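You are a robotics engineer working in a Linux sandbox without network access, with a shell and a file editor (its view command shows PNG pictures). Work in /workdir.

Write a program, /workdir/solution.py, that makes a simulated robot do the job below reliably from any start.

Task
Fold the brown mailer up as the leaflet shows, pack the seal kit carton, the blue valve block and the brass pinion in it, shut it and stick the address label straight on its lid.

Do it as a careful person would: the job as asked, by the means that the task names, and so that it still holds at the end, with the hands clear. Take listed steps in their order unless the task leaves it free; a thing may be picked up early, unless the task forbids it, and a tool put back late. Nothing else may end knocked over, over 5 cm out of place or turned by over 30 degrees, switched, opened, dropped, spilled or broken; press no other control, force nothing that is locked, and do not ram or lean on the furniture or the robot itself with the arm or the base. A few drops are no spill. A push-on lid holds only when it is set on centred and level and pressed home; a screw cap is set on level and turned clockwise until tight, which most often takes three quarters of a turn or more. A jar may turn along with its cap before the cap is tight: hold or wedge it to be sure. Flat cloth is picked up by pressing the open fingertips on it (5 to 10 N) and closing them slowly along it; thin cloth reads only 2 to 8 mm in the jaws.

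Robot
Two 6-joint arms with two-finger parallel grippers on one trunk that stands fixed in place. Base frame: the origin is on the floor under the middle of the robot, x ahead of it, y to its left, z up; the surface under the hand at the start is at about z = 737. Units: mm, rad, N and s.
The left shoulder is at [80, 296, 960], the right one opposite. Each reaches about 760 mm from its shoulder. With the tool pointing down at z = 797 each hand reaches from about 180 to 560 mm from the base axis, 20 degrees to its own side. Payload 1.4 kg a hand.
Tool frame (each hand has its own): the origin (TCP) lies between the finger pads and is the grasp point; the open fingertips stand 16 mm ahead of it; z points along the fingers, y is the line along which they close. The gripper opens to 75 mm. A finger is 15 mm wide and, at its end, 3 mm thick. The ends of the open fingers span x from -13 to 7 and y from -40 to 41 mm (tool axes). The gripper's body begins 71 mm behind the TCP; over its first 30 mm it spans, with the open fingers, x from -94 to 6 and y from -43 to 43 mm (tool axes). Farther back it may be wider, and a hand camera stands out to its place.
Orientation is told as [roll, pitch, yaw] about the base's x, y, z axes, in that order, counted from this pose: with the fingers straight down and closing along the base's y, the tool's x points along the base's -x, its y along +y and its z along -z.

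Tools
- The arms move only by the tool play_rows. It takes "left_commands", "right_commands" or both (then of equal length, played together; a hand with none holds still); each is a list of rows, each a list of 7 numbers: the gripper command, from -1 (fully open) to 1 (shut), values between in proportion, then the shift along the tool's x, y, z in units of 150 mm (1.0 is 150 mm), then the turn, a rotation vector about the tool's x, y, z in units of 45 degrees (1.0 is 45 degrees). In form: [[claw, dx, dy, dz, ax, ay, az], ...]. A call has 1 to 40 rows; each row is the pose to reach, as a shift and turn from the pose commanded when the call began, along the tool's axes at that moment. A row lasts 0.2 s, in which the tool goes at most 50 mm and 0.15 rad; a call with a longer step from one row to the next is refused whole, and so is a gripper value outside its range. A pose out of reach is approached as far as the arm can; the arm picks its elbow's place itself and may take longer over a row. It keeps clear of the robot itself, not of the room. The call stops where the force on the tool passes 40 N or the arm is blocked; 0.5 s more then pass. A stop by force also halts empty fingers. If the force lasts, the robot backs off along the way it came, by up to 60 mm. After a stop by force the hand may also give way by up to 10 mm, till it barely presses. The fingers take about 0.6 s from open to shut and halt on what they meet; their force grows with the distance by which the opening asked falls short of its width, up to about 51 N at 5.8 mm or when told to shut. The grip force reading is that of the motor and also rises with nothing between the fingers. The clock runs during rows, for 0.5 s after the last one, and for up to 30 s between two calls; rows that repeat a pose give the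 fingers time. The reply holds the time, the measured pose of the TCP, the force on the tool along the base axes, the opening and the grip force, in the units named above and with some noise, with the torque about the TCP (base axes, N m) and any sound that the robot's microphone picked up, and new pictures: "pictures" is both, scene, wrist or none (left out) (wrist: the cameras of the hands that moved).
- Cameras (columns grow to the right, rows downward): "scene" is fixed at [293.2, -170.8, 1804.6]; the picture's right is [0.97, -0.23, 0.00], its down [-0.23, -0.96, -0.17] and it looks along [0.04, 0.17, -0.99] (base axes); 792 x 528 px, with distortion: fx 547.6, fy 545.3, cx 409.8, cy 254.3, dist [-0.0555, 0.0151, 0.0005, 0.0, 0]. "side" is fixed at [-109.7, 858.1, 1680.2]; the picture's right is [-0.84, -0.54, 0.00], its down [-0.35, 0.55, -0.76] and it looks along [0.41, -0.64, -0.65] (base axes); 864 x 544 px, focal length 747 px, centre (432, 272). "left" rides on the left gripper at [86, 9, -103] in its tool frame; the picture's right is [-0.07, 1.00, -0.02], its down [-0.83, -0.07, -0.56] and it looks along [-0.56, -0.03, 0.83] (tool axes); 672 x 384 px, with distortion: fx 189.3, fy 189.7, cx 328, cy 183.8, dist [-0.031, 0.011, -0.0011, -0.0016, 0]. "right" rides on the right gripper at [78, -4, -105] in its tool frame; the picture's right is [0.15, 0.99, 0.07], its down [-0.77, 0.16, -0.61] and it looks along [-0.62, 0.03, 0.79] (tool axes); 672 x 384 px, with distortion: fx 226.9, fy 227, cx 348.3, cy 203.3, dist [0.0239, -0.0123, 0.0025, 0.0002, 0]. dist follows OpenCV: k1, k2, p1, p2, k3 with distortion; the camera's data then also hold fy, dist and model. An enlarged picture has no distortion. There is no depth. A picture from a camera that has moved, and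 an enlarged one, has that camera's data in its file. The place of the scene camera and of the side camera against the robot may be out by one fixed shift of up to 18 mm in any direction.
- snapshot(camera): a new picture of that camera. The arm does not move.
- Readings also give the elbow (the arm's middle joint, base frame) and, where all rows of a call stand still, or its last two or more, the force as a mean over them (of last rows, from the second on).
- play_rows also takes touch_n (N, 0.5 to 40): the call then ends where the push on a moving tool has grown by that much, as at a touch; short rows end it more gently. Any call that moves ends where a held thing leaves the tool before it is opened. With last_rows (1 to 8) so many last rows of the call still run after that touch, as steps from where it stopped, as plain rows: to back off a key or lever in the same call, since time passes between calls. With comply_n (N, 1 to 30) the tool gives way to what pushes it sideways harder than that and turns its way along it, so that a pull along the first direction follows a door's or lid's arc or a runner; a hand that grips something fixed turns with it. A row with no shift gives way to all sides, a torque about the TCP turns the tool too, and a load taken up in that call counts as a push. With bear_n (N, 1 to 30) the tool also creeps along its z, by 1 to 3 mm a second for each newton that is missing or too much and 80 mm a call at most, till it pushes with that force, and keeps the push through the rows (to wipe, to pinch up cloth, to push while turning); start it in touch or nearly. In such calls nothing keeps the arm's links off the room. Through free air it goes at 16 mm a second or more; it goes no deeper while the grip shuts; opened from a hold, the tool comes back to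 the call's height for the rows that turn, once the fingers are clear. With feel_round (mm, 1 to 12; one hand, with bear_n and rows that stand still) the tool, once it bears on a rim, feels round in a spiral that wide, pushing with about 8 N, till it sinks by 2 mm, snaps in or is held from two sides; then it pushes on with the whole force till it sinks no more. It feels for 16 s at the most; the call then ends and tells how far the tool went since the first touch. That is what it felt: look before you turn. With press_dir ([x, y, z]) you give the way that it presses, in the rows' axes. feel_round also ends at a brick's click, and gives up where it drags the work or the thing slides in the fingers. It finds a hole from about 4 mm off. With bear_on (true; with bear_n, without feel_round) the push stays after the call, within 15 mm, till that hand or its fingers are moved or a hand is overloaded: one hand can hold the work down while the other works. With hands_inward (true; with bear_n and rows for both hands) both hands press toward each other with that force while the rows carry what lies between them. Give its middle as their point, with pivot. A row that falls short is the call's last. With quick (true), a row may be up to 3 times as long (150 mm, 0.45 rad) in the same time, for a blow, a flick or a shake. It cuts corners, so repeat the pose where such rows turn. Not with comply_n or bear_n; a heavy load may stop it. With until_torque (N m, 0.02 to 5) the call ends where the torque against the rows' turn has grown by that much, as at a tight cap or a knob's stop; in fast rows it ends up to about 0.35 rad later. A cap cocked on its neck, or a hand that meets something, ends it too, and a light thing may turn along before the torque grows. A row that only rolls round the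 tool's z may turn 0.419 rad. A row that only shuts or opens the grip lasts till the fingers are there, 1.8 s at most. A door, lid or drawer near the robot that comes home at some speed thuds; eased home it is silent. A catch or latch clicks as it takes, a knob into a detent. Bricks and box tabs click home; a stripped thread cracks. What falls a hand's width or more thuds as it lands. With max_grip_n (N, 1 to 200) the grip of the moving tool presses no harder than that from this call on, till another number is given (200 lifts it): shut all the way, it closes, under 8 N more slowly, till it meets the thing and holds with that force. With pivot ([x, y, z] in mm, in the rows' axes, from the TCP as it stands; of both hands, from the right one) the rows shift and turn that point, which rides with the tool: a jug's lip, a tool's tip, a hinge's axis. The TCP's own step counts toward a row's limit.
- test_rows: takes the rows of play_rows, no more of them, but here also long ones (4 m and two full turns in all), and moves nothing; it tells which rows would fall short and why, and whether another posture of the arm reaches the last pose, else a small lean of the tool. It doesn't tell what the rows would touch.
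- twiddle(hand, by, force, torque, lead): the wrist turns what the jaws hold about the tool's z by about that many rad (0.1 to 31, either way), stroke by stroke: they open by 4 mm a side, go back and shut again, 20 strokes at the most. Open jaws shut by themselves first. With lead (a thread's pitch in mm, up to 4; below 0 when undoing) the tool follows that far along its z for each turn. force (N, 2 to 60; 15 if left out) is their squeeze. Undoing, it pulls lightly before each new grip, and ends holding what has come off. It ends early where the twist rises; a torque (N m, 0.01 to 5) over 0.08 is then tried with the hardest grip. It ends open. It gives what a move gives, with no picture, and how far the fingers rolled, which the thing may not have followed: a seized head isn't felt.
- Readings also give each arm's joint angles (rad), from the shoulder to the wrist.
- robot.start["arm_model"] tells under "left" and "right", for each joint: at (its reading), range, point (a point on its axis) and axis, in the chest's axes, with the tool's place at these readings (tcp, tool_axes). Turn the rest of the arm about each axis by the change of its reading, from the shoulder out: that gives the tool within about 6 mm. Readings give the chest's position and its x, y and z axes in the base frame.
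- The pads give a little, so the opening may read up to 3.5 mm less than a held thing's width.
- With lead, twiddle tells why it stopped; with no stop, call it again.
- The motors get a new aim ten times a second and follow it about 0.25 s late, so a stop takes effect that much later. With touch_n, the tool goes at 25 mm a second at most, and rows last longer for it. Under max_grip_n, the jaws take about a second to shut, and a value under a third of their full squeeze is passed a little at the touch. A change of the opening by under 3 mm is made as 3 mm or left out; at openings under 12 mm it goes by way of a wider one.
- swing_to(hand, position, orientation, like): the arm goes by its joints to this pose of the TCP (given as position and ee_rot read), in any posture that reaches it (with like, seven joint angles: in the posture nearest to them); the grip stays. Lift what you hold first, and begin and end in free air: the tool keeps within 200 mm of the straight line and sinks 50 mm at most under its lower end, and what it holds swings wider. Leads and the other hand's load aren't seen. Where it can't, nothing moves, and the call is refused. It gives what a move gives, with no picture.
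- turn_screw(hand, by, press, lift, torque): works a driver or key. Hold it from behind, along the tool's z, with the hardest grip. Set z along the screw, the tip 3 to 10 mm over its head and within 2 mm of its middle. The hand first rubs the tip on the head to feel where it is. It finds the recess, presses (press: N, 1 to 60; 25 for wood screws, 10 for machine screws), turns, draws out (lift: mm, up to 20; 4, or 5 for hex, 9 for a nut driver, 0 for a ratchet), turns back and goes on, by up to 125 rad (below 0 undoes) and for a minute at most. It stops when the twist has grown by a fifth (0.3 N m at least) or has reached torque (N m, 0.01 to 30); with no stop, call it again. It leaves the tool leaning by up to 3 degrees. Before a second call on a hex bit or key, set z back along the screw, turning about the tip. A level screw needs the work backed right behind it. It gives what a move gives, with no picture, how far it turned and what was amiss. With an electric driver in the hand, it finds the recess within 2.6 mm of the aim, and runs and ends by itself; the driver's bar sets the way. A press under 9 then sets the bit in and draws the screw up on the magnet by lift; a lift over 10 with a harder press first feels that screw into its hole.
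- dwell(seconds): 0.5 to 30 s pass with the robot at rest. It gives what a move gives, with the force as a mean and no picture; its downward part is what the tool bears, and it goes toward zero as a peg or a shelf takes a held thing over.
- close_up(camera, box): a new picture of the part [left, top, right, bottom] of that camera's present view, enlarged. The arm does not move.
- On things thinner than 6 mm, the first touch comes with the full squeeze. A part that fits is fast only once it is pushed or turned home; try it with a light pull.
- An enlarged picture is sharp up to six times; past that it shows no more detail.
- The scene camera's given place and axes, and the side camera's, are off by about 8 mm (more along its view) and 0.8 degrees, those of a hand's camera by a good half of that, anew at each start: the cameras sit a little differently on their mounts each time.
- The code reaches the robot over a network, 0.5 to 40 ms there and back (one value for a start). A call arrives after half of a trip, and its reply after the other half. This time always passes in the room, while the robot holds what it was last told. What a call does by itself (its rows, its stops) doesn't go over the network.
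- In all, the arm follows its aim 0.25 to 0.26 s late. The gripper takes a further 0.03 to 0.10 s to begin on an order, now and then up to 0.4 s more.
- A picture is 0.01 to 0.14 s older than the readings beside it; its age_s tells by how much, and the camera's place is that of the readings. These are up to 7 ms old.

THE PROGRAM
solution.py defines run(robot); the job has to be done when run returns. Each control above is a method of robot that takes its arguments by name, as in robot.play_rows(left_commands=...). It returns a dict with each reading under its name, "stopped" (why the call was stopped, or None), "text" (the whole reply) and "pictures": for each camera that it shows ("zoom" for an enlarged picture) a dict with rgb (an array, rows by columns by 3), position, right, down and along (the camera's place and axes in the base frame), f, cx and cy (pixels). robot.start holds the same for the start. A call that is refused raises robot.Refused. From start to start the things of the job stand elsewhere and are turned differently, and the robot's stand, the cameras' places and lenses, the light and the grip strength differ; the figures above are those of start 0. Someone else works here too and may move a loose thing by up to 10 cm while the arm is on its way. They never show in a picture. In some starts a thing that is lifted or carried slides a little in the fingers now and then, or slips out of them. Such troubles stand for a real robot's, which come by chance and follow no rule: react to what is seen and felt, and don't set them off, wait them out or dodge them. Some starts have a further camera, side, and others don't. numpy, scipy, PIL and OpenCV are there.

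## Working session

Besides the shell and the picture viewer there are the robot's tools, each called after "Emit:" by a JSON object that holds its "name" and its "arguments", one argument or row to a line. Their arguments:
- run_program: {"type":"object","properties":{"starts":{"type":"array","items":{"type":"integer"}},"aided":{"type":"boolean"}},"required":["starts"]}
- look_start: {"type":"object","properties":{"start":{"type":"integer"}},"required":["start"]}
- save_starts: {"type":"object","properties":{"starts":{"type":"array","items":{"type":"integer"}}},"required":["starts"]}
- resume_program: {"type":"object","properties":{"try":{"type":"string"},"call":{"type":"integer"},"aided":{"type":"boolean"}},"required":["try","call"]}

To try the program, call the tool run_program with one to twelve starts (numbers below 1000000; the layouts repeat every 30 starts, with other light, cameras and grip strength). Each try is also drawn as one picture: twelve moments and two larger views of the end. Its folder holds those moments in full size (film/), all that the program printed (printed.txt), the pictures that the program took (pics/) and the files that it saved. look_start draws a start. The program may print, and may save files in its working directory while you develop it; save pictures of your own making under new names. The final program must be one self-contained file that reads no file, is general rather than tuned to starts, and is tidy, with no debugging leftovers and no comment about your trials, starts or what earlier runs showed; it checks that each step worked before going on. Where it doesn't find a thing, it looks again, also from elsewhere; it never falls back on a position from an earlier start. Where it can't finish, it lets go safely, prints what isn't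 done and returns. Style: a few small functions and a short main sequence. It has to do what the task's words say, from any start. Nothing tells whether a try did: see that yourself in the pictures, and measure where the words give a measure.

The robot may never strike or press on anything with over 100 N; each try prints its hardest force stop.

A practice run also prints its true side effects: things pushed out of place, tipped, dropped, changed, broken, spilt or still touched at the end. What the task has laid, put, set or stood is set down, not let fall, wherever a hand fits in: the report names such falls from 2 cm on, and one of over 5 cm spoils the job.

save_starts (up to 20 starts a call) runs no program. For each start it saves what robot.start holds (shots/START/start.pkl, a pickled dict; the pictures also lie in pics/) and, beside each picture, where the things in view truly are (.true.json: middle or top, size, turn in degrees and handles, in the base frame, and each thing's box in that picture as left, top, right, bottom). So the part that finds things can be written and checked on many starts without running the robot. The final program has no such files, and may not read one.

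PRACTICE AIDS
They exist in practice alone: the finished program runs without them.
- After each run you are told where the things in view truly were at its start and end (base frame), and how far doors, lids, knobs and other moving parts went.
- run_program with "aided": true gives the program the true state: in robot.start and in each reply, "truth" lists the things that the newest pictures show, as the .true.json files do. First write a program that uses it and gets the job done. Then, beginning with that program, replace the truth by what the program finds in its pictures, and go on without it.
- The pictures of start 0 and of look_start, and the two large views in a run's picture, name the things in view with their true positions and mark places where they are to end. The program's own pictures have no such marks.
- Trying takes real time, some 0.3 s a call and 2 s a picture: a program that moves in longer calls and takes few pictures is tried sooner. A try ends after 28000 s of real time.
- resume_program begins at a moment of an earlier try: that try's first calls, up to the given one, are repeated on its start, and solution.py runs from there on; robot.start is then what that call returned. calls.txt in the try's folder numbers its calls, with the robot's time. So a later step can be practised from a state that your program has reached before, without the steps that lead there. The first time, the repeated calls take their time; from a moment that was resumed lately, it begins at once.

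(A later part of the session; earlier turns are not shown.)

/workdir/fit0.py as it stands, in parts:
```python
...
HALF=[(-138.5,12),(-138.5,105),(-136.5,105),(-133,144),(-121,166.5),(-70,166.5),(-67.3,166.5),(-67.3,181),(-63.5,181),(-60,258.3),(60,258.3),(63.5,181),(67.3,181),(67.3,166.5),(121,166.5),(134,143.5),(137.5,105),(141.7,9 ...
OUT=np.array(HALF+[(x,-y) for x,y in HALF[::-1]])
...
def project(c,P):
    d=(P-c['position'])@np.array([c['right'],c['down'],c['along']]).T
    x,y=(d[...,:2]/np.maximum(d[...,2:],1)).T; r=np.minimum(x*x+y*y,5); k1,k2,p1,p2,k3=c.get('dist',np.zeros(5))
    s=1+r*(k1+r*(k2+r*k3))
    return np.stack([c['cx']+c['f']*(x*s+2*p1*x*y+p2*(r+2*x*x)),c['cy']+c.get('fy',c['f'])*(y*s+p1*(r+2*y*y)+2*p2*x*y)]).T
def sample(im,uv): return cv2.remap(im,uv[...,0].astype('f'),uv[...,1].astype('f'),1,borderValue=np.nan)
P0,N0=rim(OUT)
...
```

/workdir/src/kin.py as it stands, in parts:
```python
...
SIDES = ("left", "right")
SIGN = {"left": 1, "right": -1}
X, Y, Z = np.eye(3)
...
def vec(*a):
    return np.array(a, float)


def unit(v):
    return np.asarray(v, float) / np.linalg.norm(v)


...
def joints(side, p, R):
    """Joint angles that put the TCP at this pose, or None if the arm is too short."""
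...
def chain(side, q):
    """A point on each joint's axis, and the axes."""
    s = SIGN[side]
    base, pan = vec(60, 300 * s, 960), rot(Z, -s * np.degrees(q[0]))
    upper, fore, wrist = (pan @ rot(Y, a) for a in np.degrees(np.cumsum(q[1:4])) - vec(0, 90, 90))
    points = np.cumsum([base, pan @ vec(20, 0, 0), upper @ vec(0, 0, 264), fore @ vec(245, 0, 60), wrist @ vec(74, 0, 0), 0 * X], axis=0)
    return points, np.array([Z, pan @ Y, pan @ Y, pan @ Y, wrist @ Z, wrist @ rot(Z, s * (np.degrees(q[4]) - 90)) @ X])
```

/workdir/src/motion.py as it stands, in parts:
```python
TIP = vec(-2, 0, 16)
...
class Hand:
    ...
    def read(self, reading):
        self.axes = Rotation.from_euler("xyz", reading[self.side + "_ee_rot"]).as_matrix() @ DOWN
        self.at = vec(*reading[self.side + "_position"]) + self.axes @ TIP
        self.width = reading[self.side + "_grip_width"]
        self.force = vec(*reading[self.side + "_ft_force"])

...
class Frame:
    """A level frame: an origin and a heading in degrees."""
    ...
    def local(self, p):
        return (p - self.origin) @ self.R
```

View /workdir/pics/m.png

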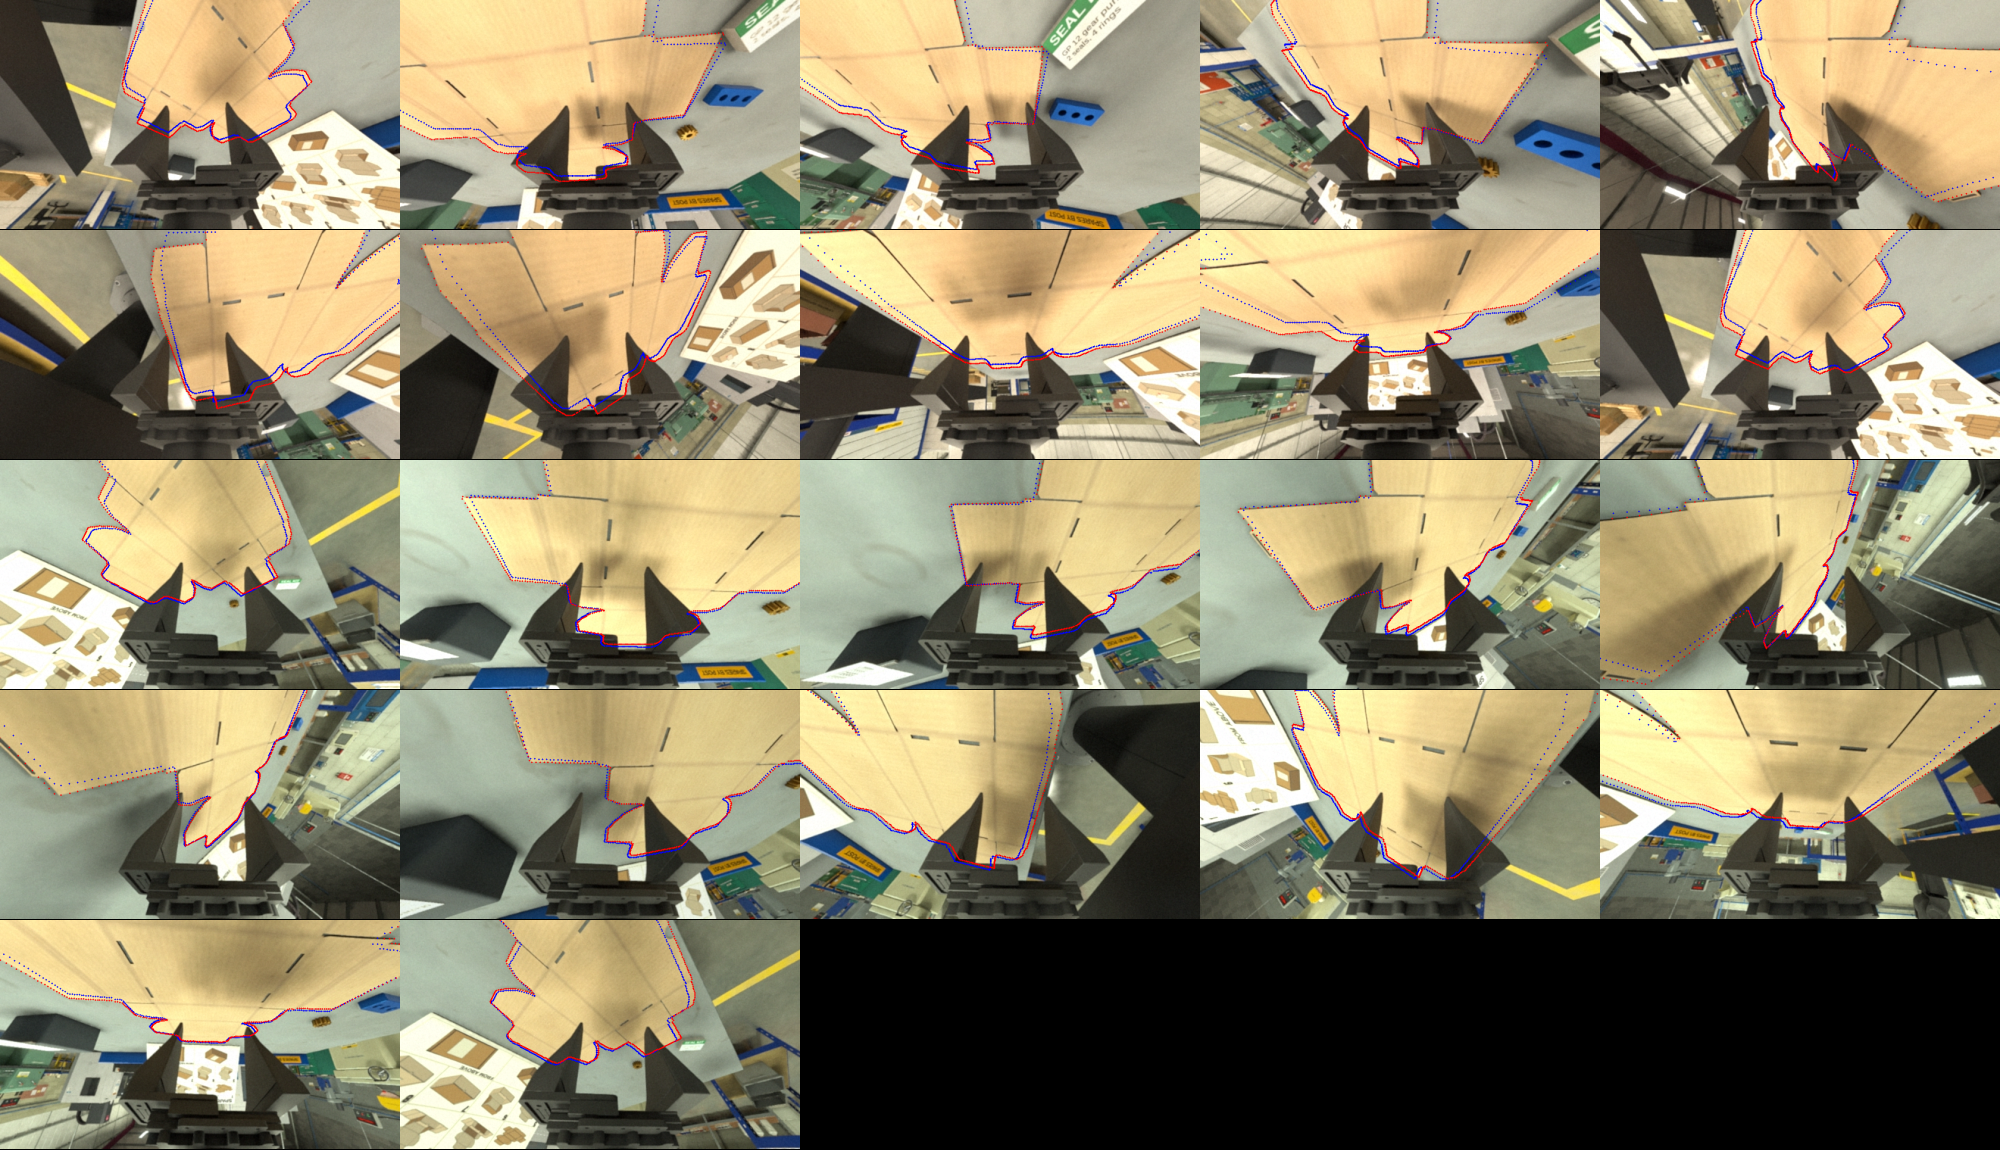

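```bash
cd /workdir && python3 fit0.py 017_start2 017_start7 > /dev/null; cat > cal0.py <<'EOF'
import pickle,numpy as np,sys
exec(open('src/kin.py').read()); exec(open('src/motion.py').read())
f=lambda v:' '.join(f'{x:5.1f}' for x in v)
for n in (0,3,2,7):
    D=pickle.load(open(f'/tmp/017_start{n}.pkl','rb')); B=Frame(*D['B'])
    rows=[];rhs=[];W=[]
    for d in D['data']:
        q=joints(d['side'],d['at']-d['axes']@TIP,d['axes']); P,Ax=chain(d['side'],q); d['qq']=q
        d['dq']=np.degrees(joints(d['side'],d['p']-d['R']@TIP,d['R'])-q)
        J=np.vstack([np.cross(Ax,d['at']-P).T*np.pi/180,Ax.T])
        C=np.vstack([d['axes'],np.zeros((3,3))]); Cr=np.vstack([np.cross(d['axes'].T,d['at']-d['cam']['position']).T*np.pi/180,d['axes']])
        M=np.zeros((6,28)); o=0 if d['side']=='left' else 12
        M[:,o:o+12]=np.c_[J,C,Cr]; M[:3,24:27]=np.eye(3); M[:,27]=np.r_[np.cross(Z,d['at']-B.origin)*np.pi/180,Z]
        rows.append(M); rhs.append(-d['v']); W.append(np.r_[[1]*3,[3]*3]*(d['n']>100))
    M=np.vstack(rows); b=np.concatenate(rhs); W=np.concatenate(W)
    pri=np.diag(1/np.array(([1,1,1,3,3,3,3,3,3,.4,.4,.4])*2+[.5,.5,.5,.4]))
    x=np.linalg.lstsq(np.vstack([M*W[:,None],pri]),np.r_[b*W,np.zeros(28)],rcond=None)[0]
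    r=(b-M@x).reshape(-1,6)
    print('start',n,'\n L',f(x[:12]),'\n R',f(x[12:24]),'\n B',f(x[24:]),'rms',f(r.std(0)))
    if n in(0,):
      for d,e in zip(D['data'],r): print(d['side'][0],f(e[:3]),'|',f(e[3:]@d['axes']),'| dq',f(d['dq']),'| q',np.degrees(d['qq']).round().astype(int))
EOF
python3 cal0.py
```

```text
start 0 
 L  -1.8  -0.9   1.7  -4.6   0.8   0.2   5.0  -4.7  -1.4  -0.2  -0.4   0.2 
 R  -0.4   0.1  -0.2   0.5  -1.3   1.1  -4.9  -1.7   1.0  -0.1  -0.1   0.1 
 B  -2.1   2.6   0.3   1.7 rms   2.0   1.9   1.3   0.4   0.4   0.3
l  -4.5  -2.1  -2.3 |  -0.1   0.0  -0.0 | dq  -0.3   0.4  -0.4   0.7   0.1  -0.0 | q [43 49 53 78 90 -9]
l   0.4   1.6  -0.4 |   0.3  -0.3  -0.3 | dq  -0.1  -0.3   0.4   0.0  -0.0   0.3 | q [27 43 89 48 90 21]
l   0.7   2.7   0.4 |   0.1  -0.7  -0.5 | dq  -0.1  -0.8   1.0  -0.5  -0.7  -0.3 | q [ 8 38 99 43 79  2]
l   1.1   2.9   1.7 |  -0.1  -0.6   0.1 | dq   0.0   0.5   0.0  -0.1  -0.6  -0.1 | q [  8  40 101  37  60   3]
l  -0.5   0.2   0.3 |  -0.1  -0.2   0.7 | dq  -0.2   0.6  -0.2  -0.2  -0.5  -0.4 | q [  4  45 101  36  34  -3]
l  -1.8   0.9  -0.6 |   0.1  -0.5   0.6 | dq  -0.1   0.1  -0.3  -0.0   0.5  -0.0 | q [ 3 66 59 59 45 -5]
l  -3.1   2.1   0.6 |   0.0  -0.3  -0.1 | dq   0.1  -0.8   0.4  -0.0   0.5   0.4 | q [11 61 58 61 78  5]
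l  -4.4   2.3  -3.1 |   0.6   1.1  -0.2 | dq   0.2  -0.5  -0.2  -0.1   0.5   0.0 | q [ 53  23 125  25  98 -43]
l  -0.0  -5.1   0.7 |  -0.0   0.4   0.0 | dq   0.1   0.5   0.3  -0.5   0.7  -0.0 | q [ 52  25 128   3 111 -49]
l   3.0  -1.9   2.4 |  -0.7   0.6   0.1 | dq  -0.4   0.5  -0.6   0.1  -0.6  -0.4 | q [ 29  32 108  29  66 -65]
l   1.1  -0.3   0.3 |  -0.0   0.1  -0.0 | dq  -0.1  -0.5  -0.2  -0.2  -0.0   0.0 | q [ 47  27 109  20 110  36]
l  -3.3  -0.2  -1.6 |  -0.4  -0.1  -0.5 | dq  -0.3   0.5  -0.6   0.1  -0.1  -0.1 | q [43 49 53 79 90 -8]
r   0.2   3.1  -0.9 |  -0.0   0.2  -0.3 | dq  -0.3   0.9  -1.1   1.0   0.3   0.1 | q [44 57 37 85 90  5]
r   0.4   0.8  -0.1 |   0.3  -0.1   0.4 | dq   0.1  -0.6   0.8  -0.4   0.0   0.4 | q [31 42 92 47 90 36]
r  -0.5   1.3   0.1 |  -0.1  -0.5   0.4 | dq  -0.3  -0.5   0.4  -0.1  -0.4  -0.0 | q [ 13  30 114  33  80  19]
r  -0.2  -0.6   1.4 |   0.0  -0.3   0.1 | dq   0.1   0.2   0.4  -0.4  -0.3   0.5 | q [ 13  31 117  20  61  21]
r  -1.0  -0.3  -0.4 |  -0.2  -0.6  -0.2 | dq  -0.2   0.2   0.5  -0.5  -0.5   0.4 | q [  9  35 124   0  37  25]
r  -2.2   1.1   1.9 |  -0.1  -0.4   0.1 | dq  -0.1   0.7  -1.0   0.7   0.2  -0.5 | q [ 3 49 92 30 45 13]
r  -1.9   2.1   1.4 |  -0.1  -0.3   0.3 | dq   0.1  -0.5  -0.2  -0.0   0.3   0.2 | q [12 49 80 48 79 18]
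r   2.3   0.2   1.7 |  -0.5   0.8  -0.3 | dq   0.2  -0.5   0.2   0.1   0.1  -0.2 | q [ 59  32 110  33 100 -25]
r   1.8   1.4  -0.0 |  -0.4   0.6  -0.2 | dq  -0.2   0.4   0.5  -0.3   0.6  -0.4 | q [ 58  33 113  18 117 -30]
r   1.3  -0.3  -0.0 |   0.0   0.3   0.0 | dq  -0.3  -0.2  -0.6   0.7  -0.5  -0.5 | q [ 35  31 112  19  71 -46]
r   0.6  -3.1  -1.6 |   0.7   0.1  -0.3 | dq   0.1   0.3  -0.5   0.3   0.4   0.3 | q [ 50  34  97  31 115  52]
r   2.0   1.5  -0.9 |   0.2   0.3   0.1 | dq  -0.2   0.8  -1.2   0.7  -0.4  -0.4 | q [44 57 37 86 90  5]
start 3 
 L   0.6   0.6  -0.6   1.1   0.8   2.6  -2.9   0.3   5.5  -0.1   0.3   0.0 
 R   0.5  -0.2   0.6  -1.8   0.2  -0.1   1.2  -4.7   5.4   0.2  -0.7   0.2 
 B   1.0  -1.7   0.7  -1.1 rms   1.5   2.3   1.7   0.3   0.2   0.3
start 2 
 L   0.9   0.3  -0.3   0.2  -0.1   2.0  -1.7  -2.0   6.2  -0.4  -0.0   0.1 
 R   1.1  -0.5   1.6  -4.5  -0.2   2.6   5.0   3.4  -1.1   0.3  -1.0  -0.1 
 B  -1.5  -2.8  -0.4  -1.2 rms   2.2   1.9   1.8   0.4   0.3   0.3
start 7 
 L   1.3   0.5  -0.5   2.6  -2.1   4.8   1.1  -1.7  -4.3  -0.3   0.1   0.1 
 R  -0.5   0.5  -1.3   3.0  -0.6  -0.8   3.0  -1.3   4.7  -0.4  -0.0   0.0 
 B   4.6   0.4   0.8  -0.3 rms   1.4   2.2   1.6   0.2   0.3   0.2
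```

```bash
cd /workdir && cat > cal1.py <<'EOF'
import pickle,numpy as np,sys
exec(open('src/kin.py').read()); exec(open('src/motion.py').read())
f=lambda v:' '.join(f'{x:5.1f}' for x in v)
def feats(d,B,prev):
    q=joints(d['side'],d['at']-d['axes']@TIP,d['axes']); P,Ax=chain(d['side'],q); s=SIGN[d['side']]
    sg=vec(-s,1,1,1,s,-s)
    dq=np.degrees(joints(d['side'],d['p']-d['R']@TIP,d['R'])-q)*sg
    J=np.vstack([np.cross(Ax,d['at']-P).T*np.pi/180,Ax.T])
    rotc=lambda ax,p: np.vstack([np.cross(ax.T,d['at']-p).T*np.pi/180,ax])
    tr=lambda ax: np.vstack([ax,0*ax])
    ms=[(1.5,(P[1]+P[2])/2,2),(1,(P[2]+P[3])/2,3),(.45,P[3],3),(.4,P[4]+Ax[4]*50,4),(1,d['at']+d['axes']@vec(-35,0,-130),6)]
    tau=np.array([sum(m*9.8e-3*np.cross(p-P[i],-Z)@Ax[i] for m,p,k in ms if k>i) for i in range(6)])
    mv=np.sign(q-prev)*sg if prev is not None else np.sign(dq); d['qq']=q
    qd=np.degrees(q)*sg-vec(-s*25,40,95,40,s*80,0)
    F=dict(off=(J,[1,1,1,3,3,3]),cam=(tr(d['axes']),[4]*3),camr=(rotc(d['axes'],d['cam']['position']),[.3]*3),
      box=(np.c_[tr(np.eye(3)),rotc(Z[:,None],B.origin)],[.4,.4,.4,.3]),
      base=(tr(np.eye(3)),[4]*3),baser=(rotc(np.eye(3)[:,:2],P[0]),[.5]*2),
      sag=(J*tau,[.2,.2,.2,.5,.5,.5]),gsign=(J*np.tanh(tau/.05),[.5]*6),back=(J*mv,[.5]*6),back2=(J*np.tanh(dq/.15),[.5]*6),gain=(J*qd/100,[2]*6),
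      link=(tr(np.array([unit(P[2]-P[1]),unit(P[3]-P[2]),unit(P[4]-P[3]),Ax[1]]).T),[2]*4),
      twist=(np.hstack([rotc(np.array([unit(P[k+1]-P[k]),np.cross(unit(P[k+1]-P[k]),Ax[1])]).T,P[k]) for k in (0,1,2,3)]),[.5]*8))
    return F
DS=[]
for n in (0,3,2,7):
    D=pickle.load(open(f'/tmp/017_start{n}.pkl','rb')); B=Frame(*D['B'])
    for side in SIDES:
        prev=None; L=[]
        for d in D['data']:
            if d['side']==side: L.append((feats(d,B,prev),-d['v'])); prev=d['qq']
        DS.append(L)
def test(keys,show=False):
    keys=['off','cam','camr','box']+keys; R=[];ev=0;LOO=[]
    for L in DS:
        M=np.vstack([np.hstack([F[k][0] for k in keys]) for F,b in L]); b=np.concatenate([b for F,b in L]); sd=np.concatenate([L[0][0][k][1] for k in keys])
        N=np.tile([1,1,1,.2,.2,.2],len(L))
        K=(M*sd**2)@M.T+np.diag(N**2); Ki=np.linalg.inv(K); a=Ki@b; x=sd**2*(M.T@a); R.append((b-M@x).reshape(-1,6)); ev+=b@a+np.linalg.slogdet(K)[1]
        LOO+=[np.linalg.solve(Ki[i:i+6,i:i+6],a[i:i+6]) for i in range(0,len(b),6)]
        if show: print('   ',' '.join(f'{v:5.2f}' for v in x[16:]))
    print(keys[4:],'rms',f(np.vstack(R).std(0)),'loo',f(np.std(LOO,0)),'ev',round(ev))
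test([])
for k in 'base baser sag gsign back back2 gain link twist'.split(): test([k])
if len(sys.argv)>1:
    test(sys.argv[1:],1)
    for k in 'base baser sag gsign back back2 gain link twist'.split(): k in sys.argv or test(sys.argv[1:]+[k])
EOF
python3 cal1.py base back
```

```text
[] rms   2.1   2.3   1.7   0.2   0.2   0.2 loo   2.6   3.1   2.0   0.3   0.3   0.3 ev 1460
['base'] rms   1.4   1.8   1.5   0.2   0.2   0.2 loo   1.8   2.5   1.9   0.3   0.3   0.3 ev 777
['baser'] rms   1.8   1.9   1.1   0.2   0.2   0.2 loo   2.3   2.6   1.3   0.2   0.3   0.2 ev 1007
['sag'] rms   1.8   2.0   1.6   0.2   0.2   0.2 loo   2.4   2.9   2.1   0.3   0.3   0.3 ev 1230
['gsign'] rms   2.0   2.2   1.7   0.2   0.3   0.2 loo   2.5   3.0   2.0   0.3   0.3   0.3 ev 1410
['back'] rms   1.9   2.0   1.6   0.2   0.2   0.2 loo   2.6   2.9   2.2   0.3   0.3   0.3 ev 1436
['back2'] rms   1.9   2.1   1.6   0.2   0.2   0.2 loo   2.7   3.0   2.1   0.4   0.3   0.3 ev 1447
['gain'] rms   1.4   1.9   1.3   0.2   0.2   0.3 loo   1.9   2.7   1.7   0.3   0.3   0.4 ev 1160
['link'] rms   1.4   2.0   1.6   0.2   0.2   0.2 loo   1.9   2.8   2.0   0.3   0.3   0.3 ev 1023
['twist'] rms   1.8   1.9   1.8   0.2   0.2   0.2 loo   2.5   2.8   2.1   0.3   0.3   0.3 ev 1258
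    -15.98 -2.52  1.17 -0.09 -0.10  0.01 -0.15 -0.13 -0.04
     5.46  0.50  1.07 -0.04  0.04 -0.08 -0.04 -0.08 -0.02
     8.60 -3.05  1.52 -0.14 -0.04 -0.07 -0.14 -0.07 -0.09
    -5.06  3.53  1.62 -0.09  0.05 -0.11  0.01 -0.11 -0.05
     5.32 -2.73 -3.05 -0.03 -0.01 -0.10 -0.18 -0.13  0.03
    -14.80 -1.96  1.18 -0.06  0.08 -0.22 -0.13 -0.15 -0.11
     9.22  1.11 -1.22 -0.07 -0.04 -0.19 -0.26 -0.09 -0.04
    10.71  2.92  1.07 -0.08  0.08 -0.02  0.03 -0.01 -0.04
['base', 'back'] rms   1.2   1.5   1.5   0.2   0.2   0.2 loo   1.8   2.4   2.1   0.3   0.3   0.3 ev 836
['base', 'back', 'baser'] rms   0.9   1.2   0.9   0.1   0.2   0.2 loo   1.4   1.9   1.3   0.2   0.3   0.2 ev 493
['base', 'back', 'sag'] rms   1.1   1.4   1.4   0.2   0.2   0.2 loo   1.9   2.3   2.1   0.3   0.3   0.3 ev 807
['base', 'back', 'gsign'] rms   1.1   1.5   1.5   0.2   0.2   0.2 loo   1.8   2.4   2.1   0.3   0.3   0.3 ev 861
['base', 'back', 'back2'] rms   1.1   1.4   1.4   0.2   0.2   0.2 loo   1.9   2.5   2.1   0.3   0.3   0.3 ev 815
['base', 'back', 'gain'] rms   1.0   1.5   1.2   0.2   0.2   0.2 loo   1.7   2.4   1.9   0.3   0.3   0.3 ev 816
['base', 'back', 'link'] rms   1.1   1.5   1.3   0.2   0.2   0.2 loo   1.9   2.5   2.0   0.3   0.3   0.3 ev 810
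['base', 'back', 'twist'] rms   0.9   1.2   1.5   0.2   0.2   0.2 loo   1.7   2.2   2.2   0.3   0.3   0.3 ev 734
```

```bash
cd /workdir && sed -i 's/base=(tr(np.eye(3)),\[4\]\*3),baser=(rotc(np.eye(3)\[:,:2\],P\[0\]),\[.5\]\*2)/base=(tr(np.eye(3)),[10]*3),baser=(rotc(np.eye(3)[:,:2],P[0]),[1.5]*2)/' cal1.py && python3 cal1.py base baser | tail -16;  python3 cal1.py base baser back2 sag gsign| tail -13
```

```text
    -18.50 -4.72  4.31  0.86 -0.59
     6.27  0.22  0.67 -0.45 -0.49
     9.34 -1.98  2.86  0.73 -1.03
    -6.81  5.43  1.22 -0.56 -0.63
     5.44 -2.39 -2.43  0.51 -0.84
    -17.30  0.70  0.76 -0.86 -1.00
    10.84  2.61  0.75  0.52 -0.83
    11.97  2.83  0.23 -0.54 -0.52
['base', 'baser'] rms   1.1   1.4   0.9   0.1   0.2   0.2 loo   1.5   2.0   1.1   0.2   0.3   0.2 ev 410
['base', 'baser', 'sag'] rms   1.1   1.3   0.8   0.1   0.2   0.2 loo   1.5   2.0   1.1   0.2   0.3   0.2 ev 417
['base', 'baser', 'gsign'] rms   1.1   1.4   0.9   0.2   0.2   0.2 loo   1.5   2.1   1.2   0.2   0.3   0.2 ev 424
['base', 'baser', 'back'] rms   0.9   1.2   0.9   0.1   0.2   0.2 loo   1.4   1.9   1.3   0.2   0.3   0.2 ev 485
['base', 'baser', 'back2'] rms   0.8   1.2   0.9   0.1   0.2   0.2 loo   1.4   1.9   1.3   0.2   0.3   0.2 ev 461
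['base', 'baser', 'gain'] rms   1.0   1.3   0.8   0.1   0.2   0.2 loo   1.4   2.0   1.0   0.2   0.3   0.2 ev 472
['base', 'baser', 'link'] rms   1.0   1.3   0.8   0.1   0.2   0.2 loo   1.4   2.1   1.0   0.2   0.3   0.2 ev 385
['base', 'baser', 'twist'] rms   1.0   1.2   0.8   0.1   0.2   0.2 loo   1.4   2.0   1.1   0.2   0.3   0.2 ev 409
    -19.18 -4.69  2.09  0.61 -1.23  0.01 -0.19 -0.16 -0.20 -0.12 -0.05  0.00  0.08 -0.28 -0.06  0.52  0.04  0.00 -0.05  0.25  0.44  0.13  0.32
     6.52  0.55  0.66 -0.44 -0.37 -0.08 -0.01  0.01  0.10 -0.14  0.01  0.00  0.01  0.06  0.20 -0.16  0.01  0.00  0.00  0.01  0.02 -0.05 -0.09
     9.73 -2.65  1.23  0.02 -1.89 -0.19 -0.05  0.09  0.11 -0.27 -0.01  0.00  0.07 -0.01  0.36  0.38 -0.01  0.00  0.20  0.14  0.06  0.12 -0.31
    -5.90  5.85 -0.33 -0.45 -0.76 -0.14 -0.00 -0.10 -0.00 -0.13 -0.13  0.00  0.00  0.08  0.10  0.04 -0.01  0.00 -0.02  0.08 -0.04  0.09 -0.41
     5.63 -2.09 -2.04  0.27 -1.05 -0.09 -0.06 -0.05 -0.10 -0.17  0.02  0.00  0.01  0.12  0.14  0.47  0.01  0.00  0.10 -0.00  0.08 -0.03  0.00
    -15.90  1.51 -0.71 -0.82 -1.15 -0.04 -0.01 -0.18 -0.03 -0.14 -0.12  0.00 -0.02  0.10 -0.04  0.32 -0.01  0.00  0.01  0.07 -0.10  0.02 -0.32
    10.91  2.38  0.37  0.21 -1.06 -0.11 -0.07 -0.05 -0.05 -0.10 -0.06  0.00 -0.01  0.07  0.19  0.38  0.00  0.00  0.23 -0.02  0.05  0.04 -0.10
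    11.56  2.76  0.29 -0.36 -0.71 -0.10  0.01 -0.04 -0.02 -0.07 -0.01  0.00 -0.00  0.02  0.35 -0.08  0.00  0.00  0.10  0.05  0.10  0.14 -0.11
['base', 'baser', 'back2', 'sag', 'gsign'] rms   0.8   1.1   0.8   0.1   0.2   0.2 loo   1.6   1.9   1.3   0.2   0.3   0.2 ev 509
['base', 'baser', 'back2', 'sag', 'gsign', 'back'] rms   0.8   1.0   0.8   0.1   0.1   0.1 loo   1.7   2.0   1.4   0.2   0.3   0.2 ev 584
['base', 'baser', 'back2', 'sag', 'gsign', 'gain'] rms   0.7   1.0   0.7   0.1   0.2   0.1 loo   1.6   1.9   1.1   0.2   0.3   0.3 ev 582
['base', 'baser', 'back2', 'sag', 'gsign', 'link'] rms   0.7   1.0   0.7   0.1   0.1   0.1 loo   1.6   1.9   1.2   0.2   0.3   0.2 ev 492
['base', 'baser', 'back2', 'sag', 'gsign', 'twist'] rms   0.7   0.9   0.8   0.1   0.2   0.1 loo   1.6   1.9   1.3   0.2   0.3   0.2 ev 529
```

```bash
cd /workdir
cat > ba.py <<'EOF'
"""refine outline: residuals (mm) per sample along the rim, over all hand pictures"""
import fit0; from fit0 import *
views=[]
for n in (0,3,2,7):
    D=pickle.load(open(f'/tmp/017_start{n}.pkl','rb')); B=Frame(*D['B'])
    for d in D['data']:
        rgb=cv2.GaussianBlur(d['cam']['rgb'].astype('f'),(0,0),.8)
        d['br']=(rgb[...,0]-rgb[...,2])/(rgb.mean(2)+20); d['lum']=rgb.mean(2); d['B']=B; d['w']=np.r_[d['v'],0]; views.append(d)
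H=np.array(HALF,float)
cnt=[int(np.linalg.norm(b-a)/4) for a,b in zip(OUT,np.roll(OUT,-1,0))]
seg=np.repeat(np.arange(len(OUT)),cnt); frac=np.concatenate([(np.arange(n)+.5)/max(n,1) for n in cnt])
def pts(H):
    O=np.vstack([H,H[::-1]*[1,-1]]); return np.c_[O[seg]*(1-frac[:,None])+np.roll(O,-1,0)[seg]*frac[:,None],np.full(len(seg),3)]
zn=3.
for it in range(5):
    A_=[];b_=[];tot=[]
    for d in views:
        c=d['cam'];B=d['B'];pivot=d['at']
        near=((B.local(c['position'])-pts(H))*N0).sum(1)>0
        def pr(w,H,zn,sh=0):
            P=pts(H)+sh; P[near,2]=zn
            return project(c,pivot+w[:3]+Rotation.from_rotvec(np.radians(w[3:6])).apply(B(P)-pivot))
        w=d['w']; uv=pr(w,H,zn); tg=pr(w,H,zn,np.cross(N0,Z))-uv; o=pr(w,H,zn,N0)-uv
        n=tg[:,::-1]*[1,-1]; n*=(np.sign((n*o).sum(1))/np.linalg.norm(n,axis=1))[:,None]
        t=np.arange(-6,6.1,.25); line=uv[:,None]+t[:,None]*n[:,None]; s=sample(d['br'],line); l=sample(d['lum'],line)
        g=np.nan_to_num((s[:,8:-16]-s[:,16:-8])*(l[:,24:]>.45*l[:,:-24])*(s[:,:-24]>.25)); ok=g.max(1)>.1; e=t[12:-12][g.argmax(1)]-w[6]
        nd=lambda u:((u-uv)*n).sum(1)
        Jw=np.array([nd(pr(w+k*.01,H,zn))*100 for k in np.eye(7)[:6]]+[np.ones(len(e))]).T
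        Jh=np.array([nd(pr(w,H+k.reshape(H.shape)*.1,zn))*10 for k in np.eye(H.size)]+[nd(pr(w,H,zn+.1))*10]).T
        W=ok/np.sqrt(1+(e/.7)**2); Jw*=W[:,None]; Jh*=W[:,None]; ew=e*W
        Pi=np.linalg.pinv(Jw); d['Pi']=Pi; d['Jh']=Jh; d['ew']=ew
        A_.append(Jh-Jw@Pi@Jh); b_.append(ew-Jw@Pi@ew); tot.append(np.median(np.abs(e[ok])))
    sc=np.r_[H.ravel(),0][None]
    x=np.linalg.lstsq(np.vstack(A_+[np.eye(H.size+1)*2,sc]),np.concatenate(b_+[np.zeros(H.size+2)]),rcond=None)[0]
    H+=x[:-1].reshape(H.shape); zn+=x[-1]
    for d in views: d['w']=d['w']+d['Pi']@(d['ew']-d['Jh']@x)
    print(it,np.mean(tot).round(2),zn.round(2),np.mean([d['w'][6] for d in views]).round(2))
print([tuple(p) for p in H.round(1).tolist()])
k=0
for n in (0,3,2,7):
    D=pickle.load(open(f'/tmp/017_start{n}.pkl','rb'))
    for d in D['data']: d['v']=views[k]['w'][:6]; k+=1
    pickle.dump(D,open(f'/tmp/017_start{n}.pkl','wb'))
EOF
python3 ba.py;  python3 cal1.py base baser | tail -16
```

```text
0 0.26 1.62 0.15
1 0.21 1.21 0.1
2 0.19 1.04 0.03
3 0.19 0.99 -0.01
4 0.2 0.97 -0.03
[(-138.4, 12.0), (-138.4, 105.0), (-136.4, 105.0), (-133.9, 141.5), (-120.4, 166.7), (-70.0, 166.4), (-67.4, 166.5), (-67.3, 181.0), (-63.4, 181.0), (-60.2, 258.3), (60.9, 258.6), (63.9, 181.0), (67.6, 181.0), (68.3, 166.4), (121.2, 166.8), (134.8, 141.6), (136.9, 105.2), (141.9, 99.0), (146.6, 114.9), (157.0, 130.4), (175.8, 147.0), (196.7, 160.3), (239.6, 160.3), (262.1, 97.1), (267.9, 96.9), (267.9, 92.3), (315.6, 92.2), (329.7, 85.8), (335.6, 72.5)]
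    -18.20 -4.53  3.36  0.74 -0.55
     5.30 -1.63  0.65 -0.27 -0.56
     9.40 -1.13  0.76  0.62 -0.93
    -7.64  4.15  1.85 -0.40 -0.69
     4.93 -0.85 -2.19  0.35 -0.72
    -19.18 -0.49  1.02 -0.65 -1.08
    10.78  3.78 -0.00  0.37 -0.89
    11.58  2.37 -0.61 -0.41 -0.57
['base', 'baser'] rms   0.8   1.3   0.7   0.1   0.2   0.2 loo   1.1   1.9   0.8   0.2   0.2   0.2 ev 262
['base', 'baser', 'sag'] rms   0.8   1.2   0.6   0.1   0.2   0.2 loo   1.1   1.9   0.8   0.2   0.2   0.2 ev 279
['base', 'baser', 'gsign'] rms   0.8   1.2   0.6   0.2   0.1   0.2 loo   1.2   1.9   0.8   0.2   0.2   0.2 ev 273
['base', 'baser', 'back'] rms   0.7   1.0   0.7   0.1   0.1   0.2 loo   1.1   1.6   1.0   0.2   0.2   0.2 ev 338
['base', 'baser', 'back2'] rms   0.6   1.0   0.7   0.1   0.1   0.2 loo   1.1   1.6   1.0   0.2   0.2   0.2 ev 317
['base', 'baser', 'gain'] rms   0.8   1.2   0.5   0.1   0.1   0.2 loo   1.1   1.9   0.8   0.2   0.2   0.2 ev 335
['base', 'baser', 'link'] rms   0.8   1.2   0.6   0.1   0.2   0.2 loo   1.1   1.9   0.8   0.2   0.2   0.2 ev 265
['base', 'baser', 'twist'] rms   0.7   1.1   0.6   0.1   0.2   0.2 loo   1.1   1.9   0.8   0.2   0.2   0.2 ev 263
```

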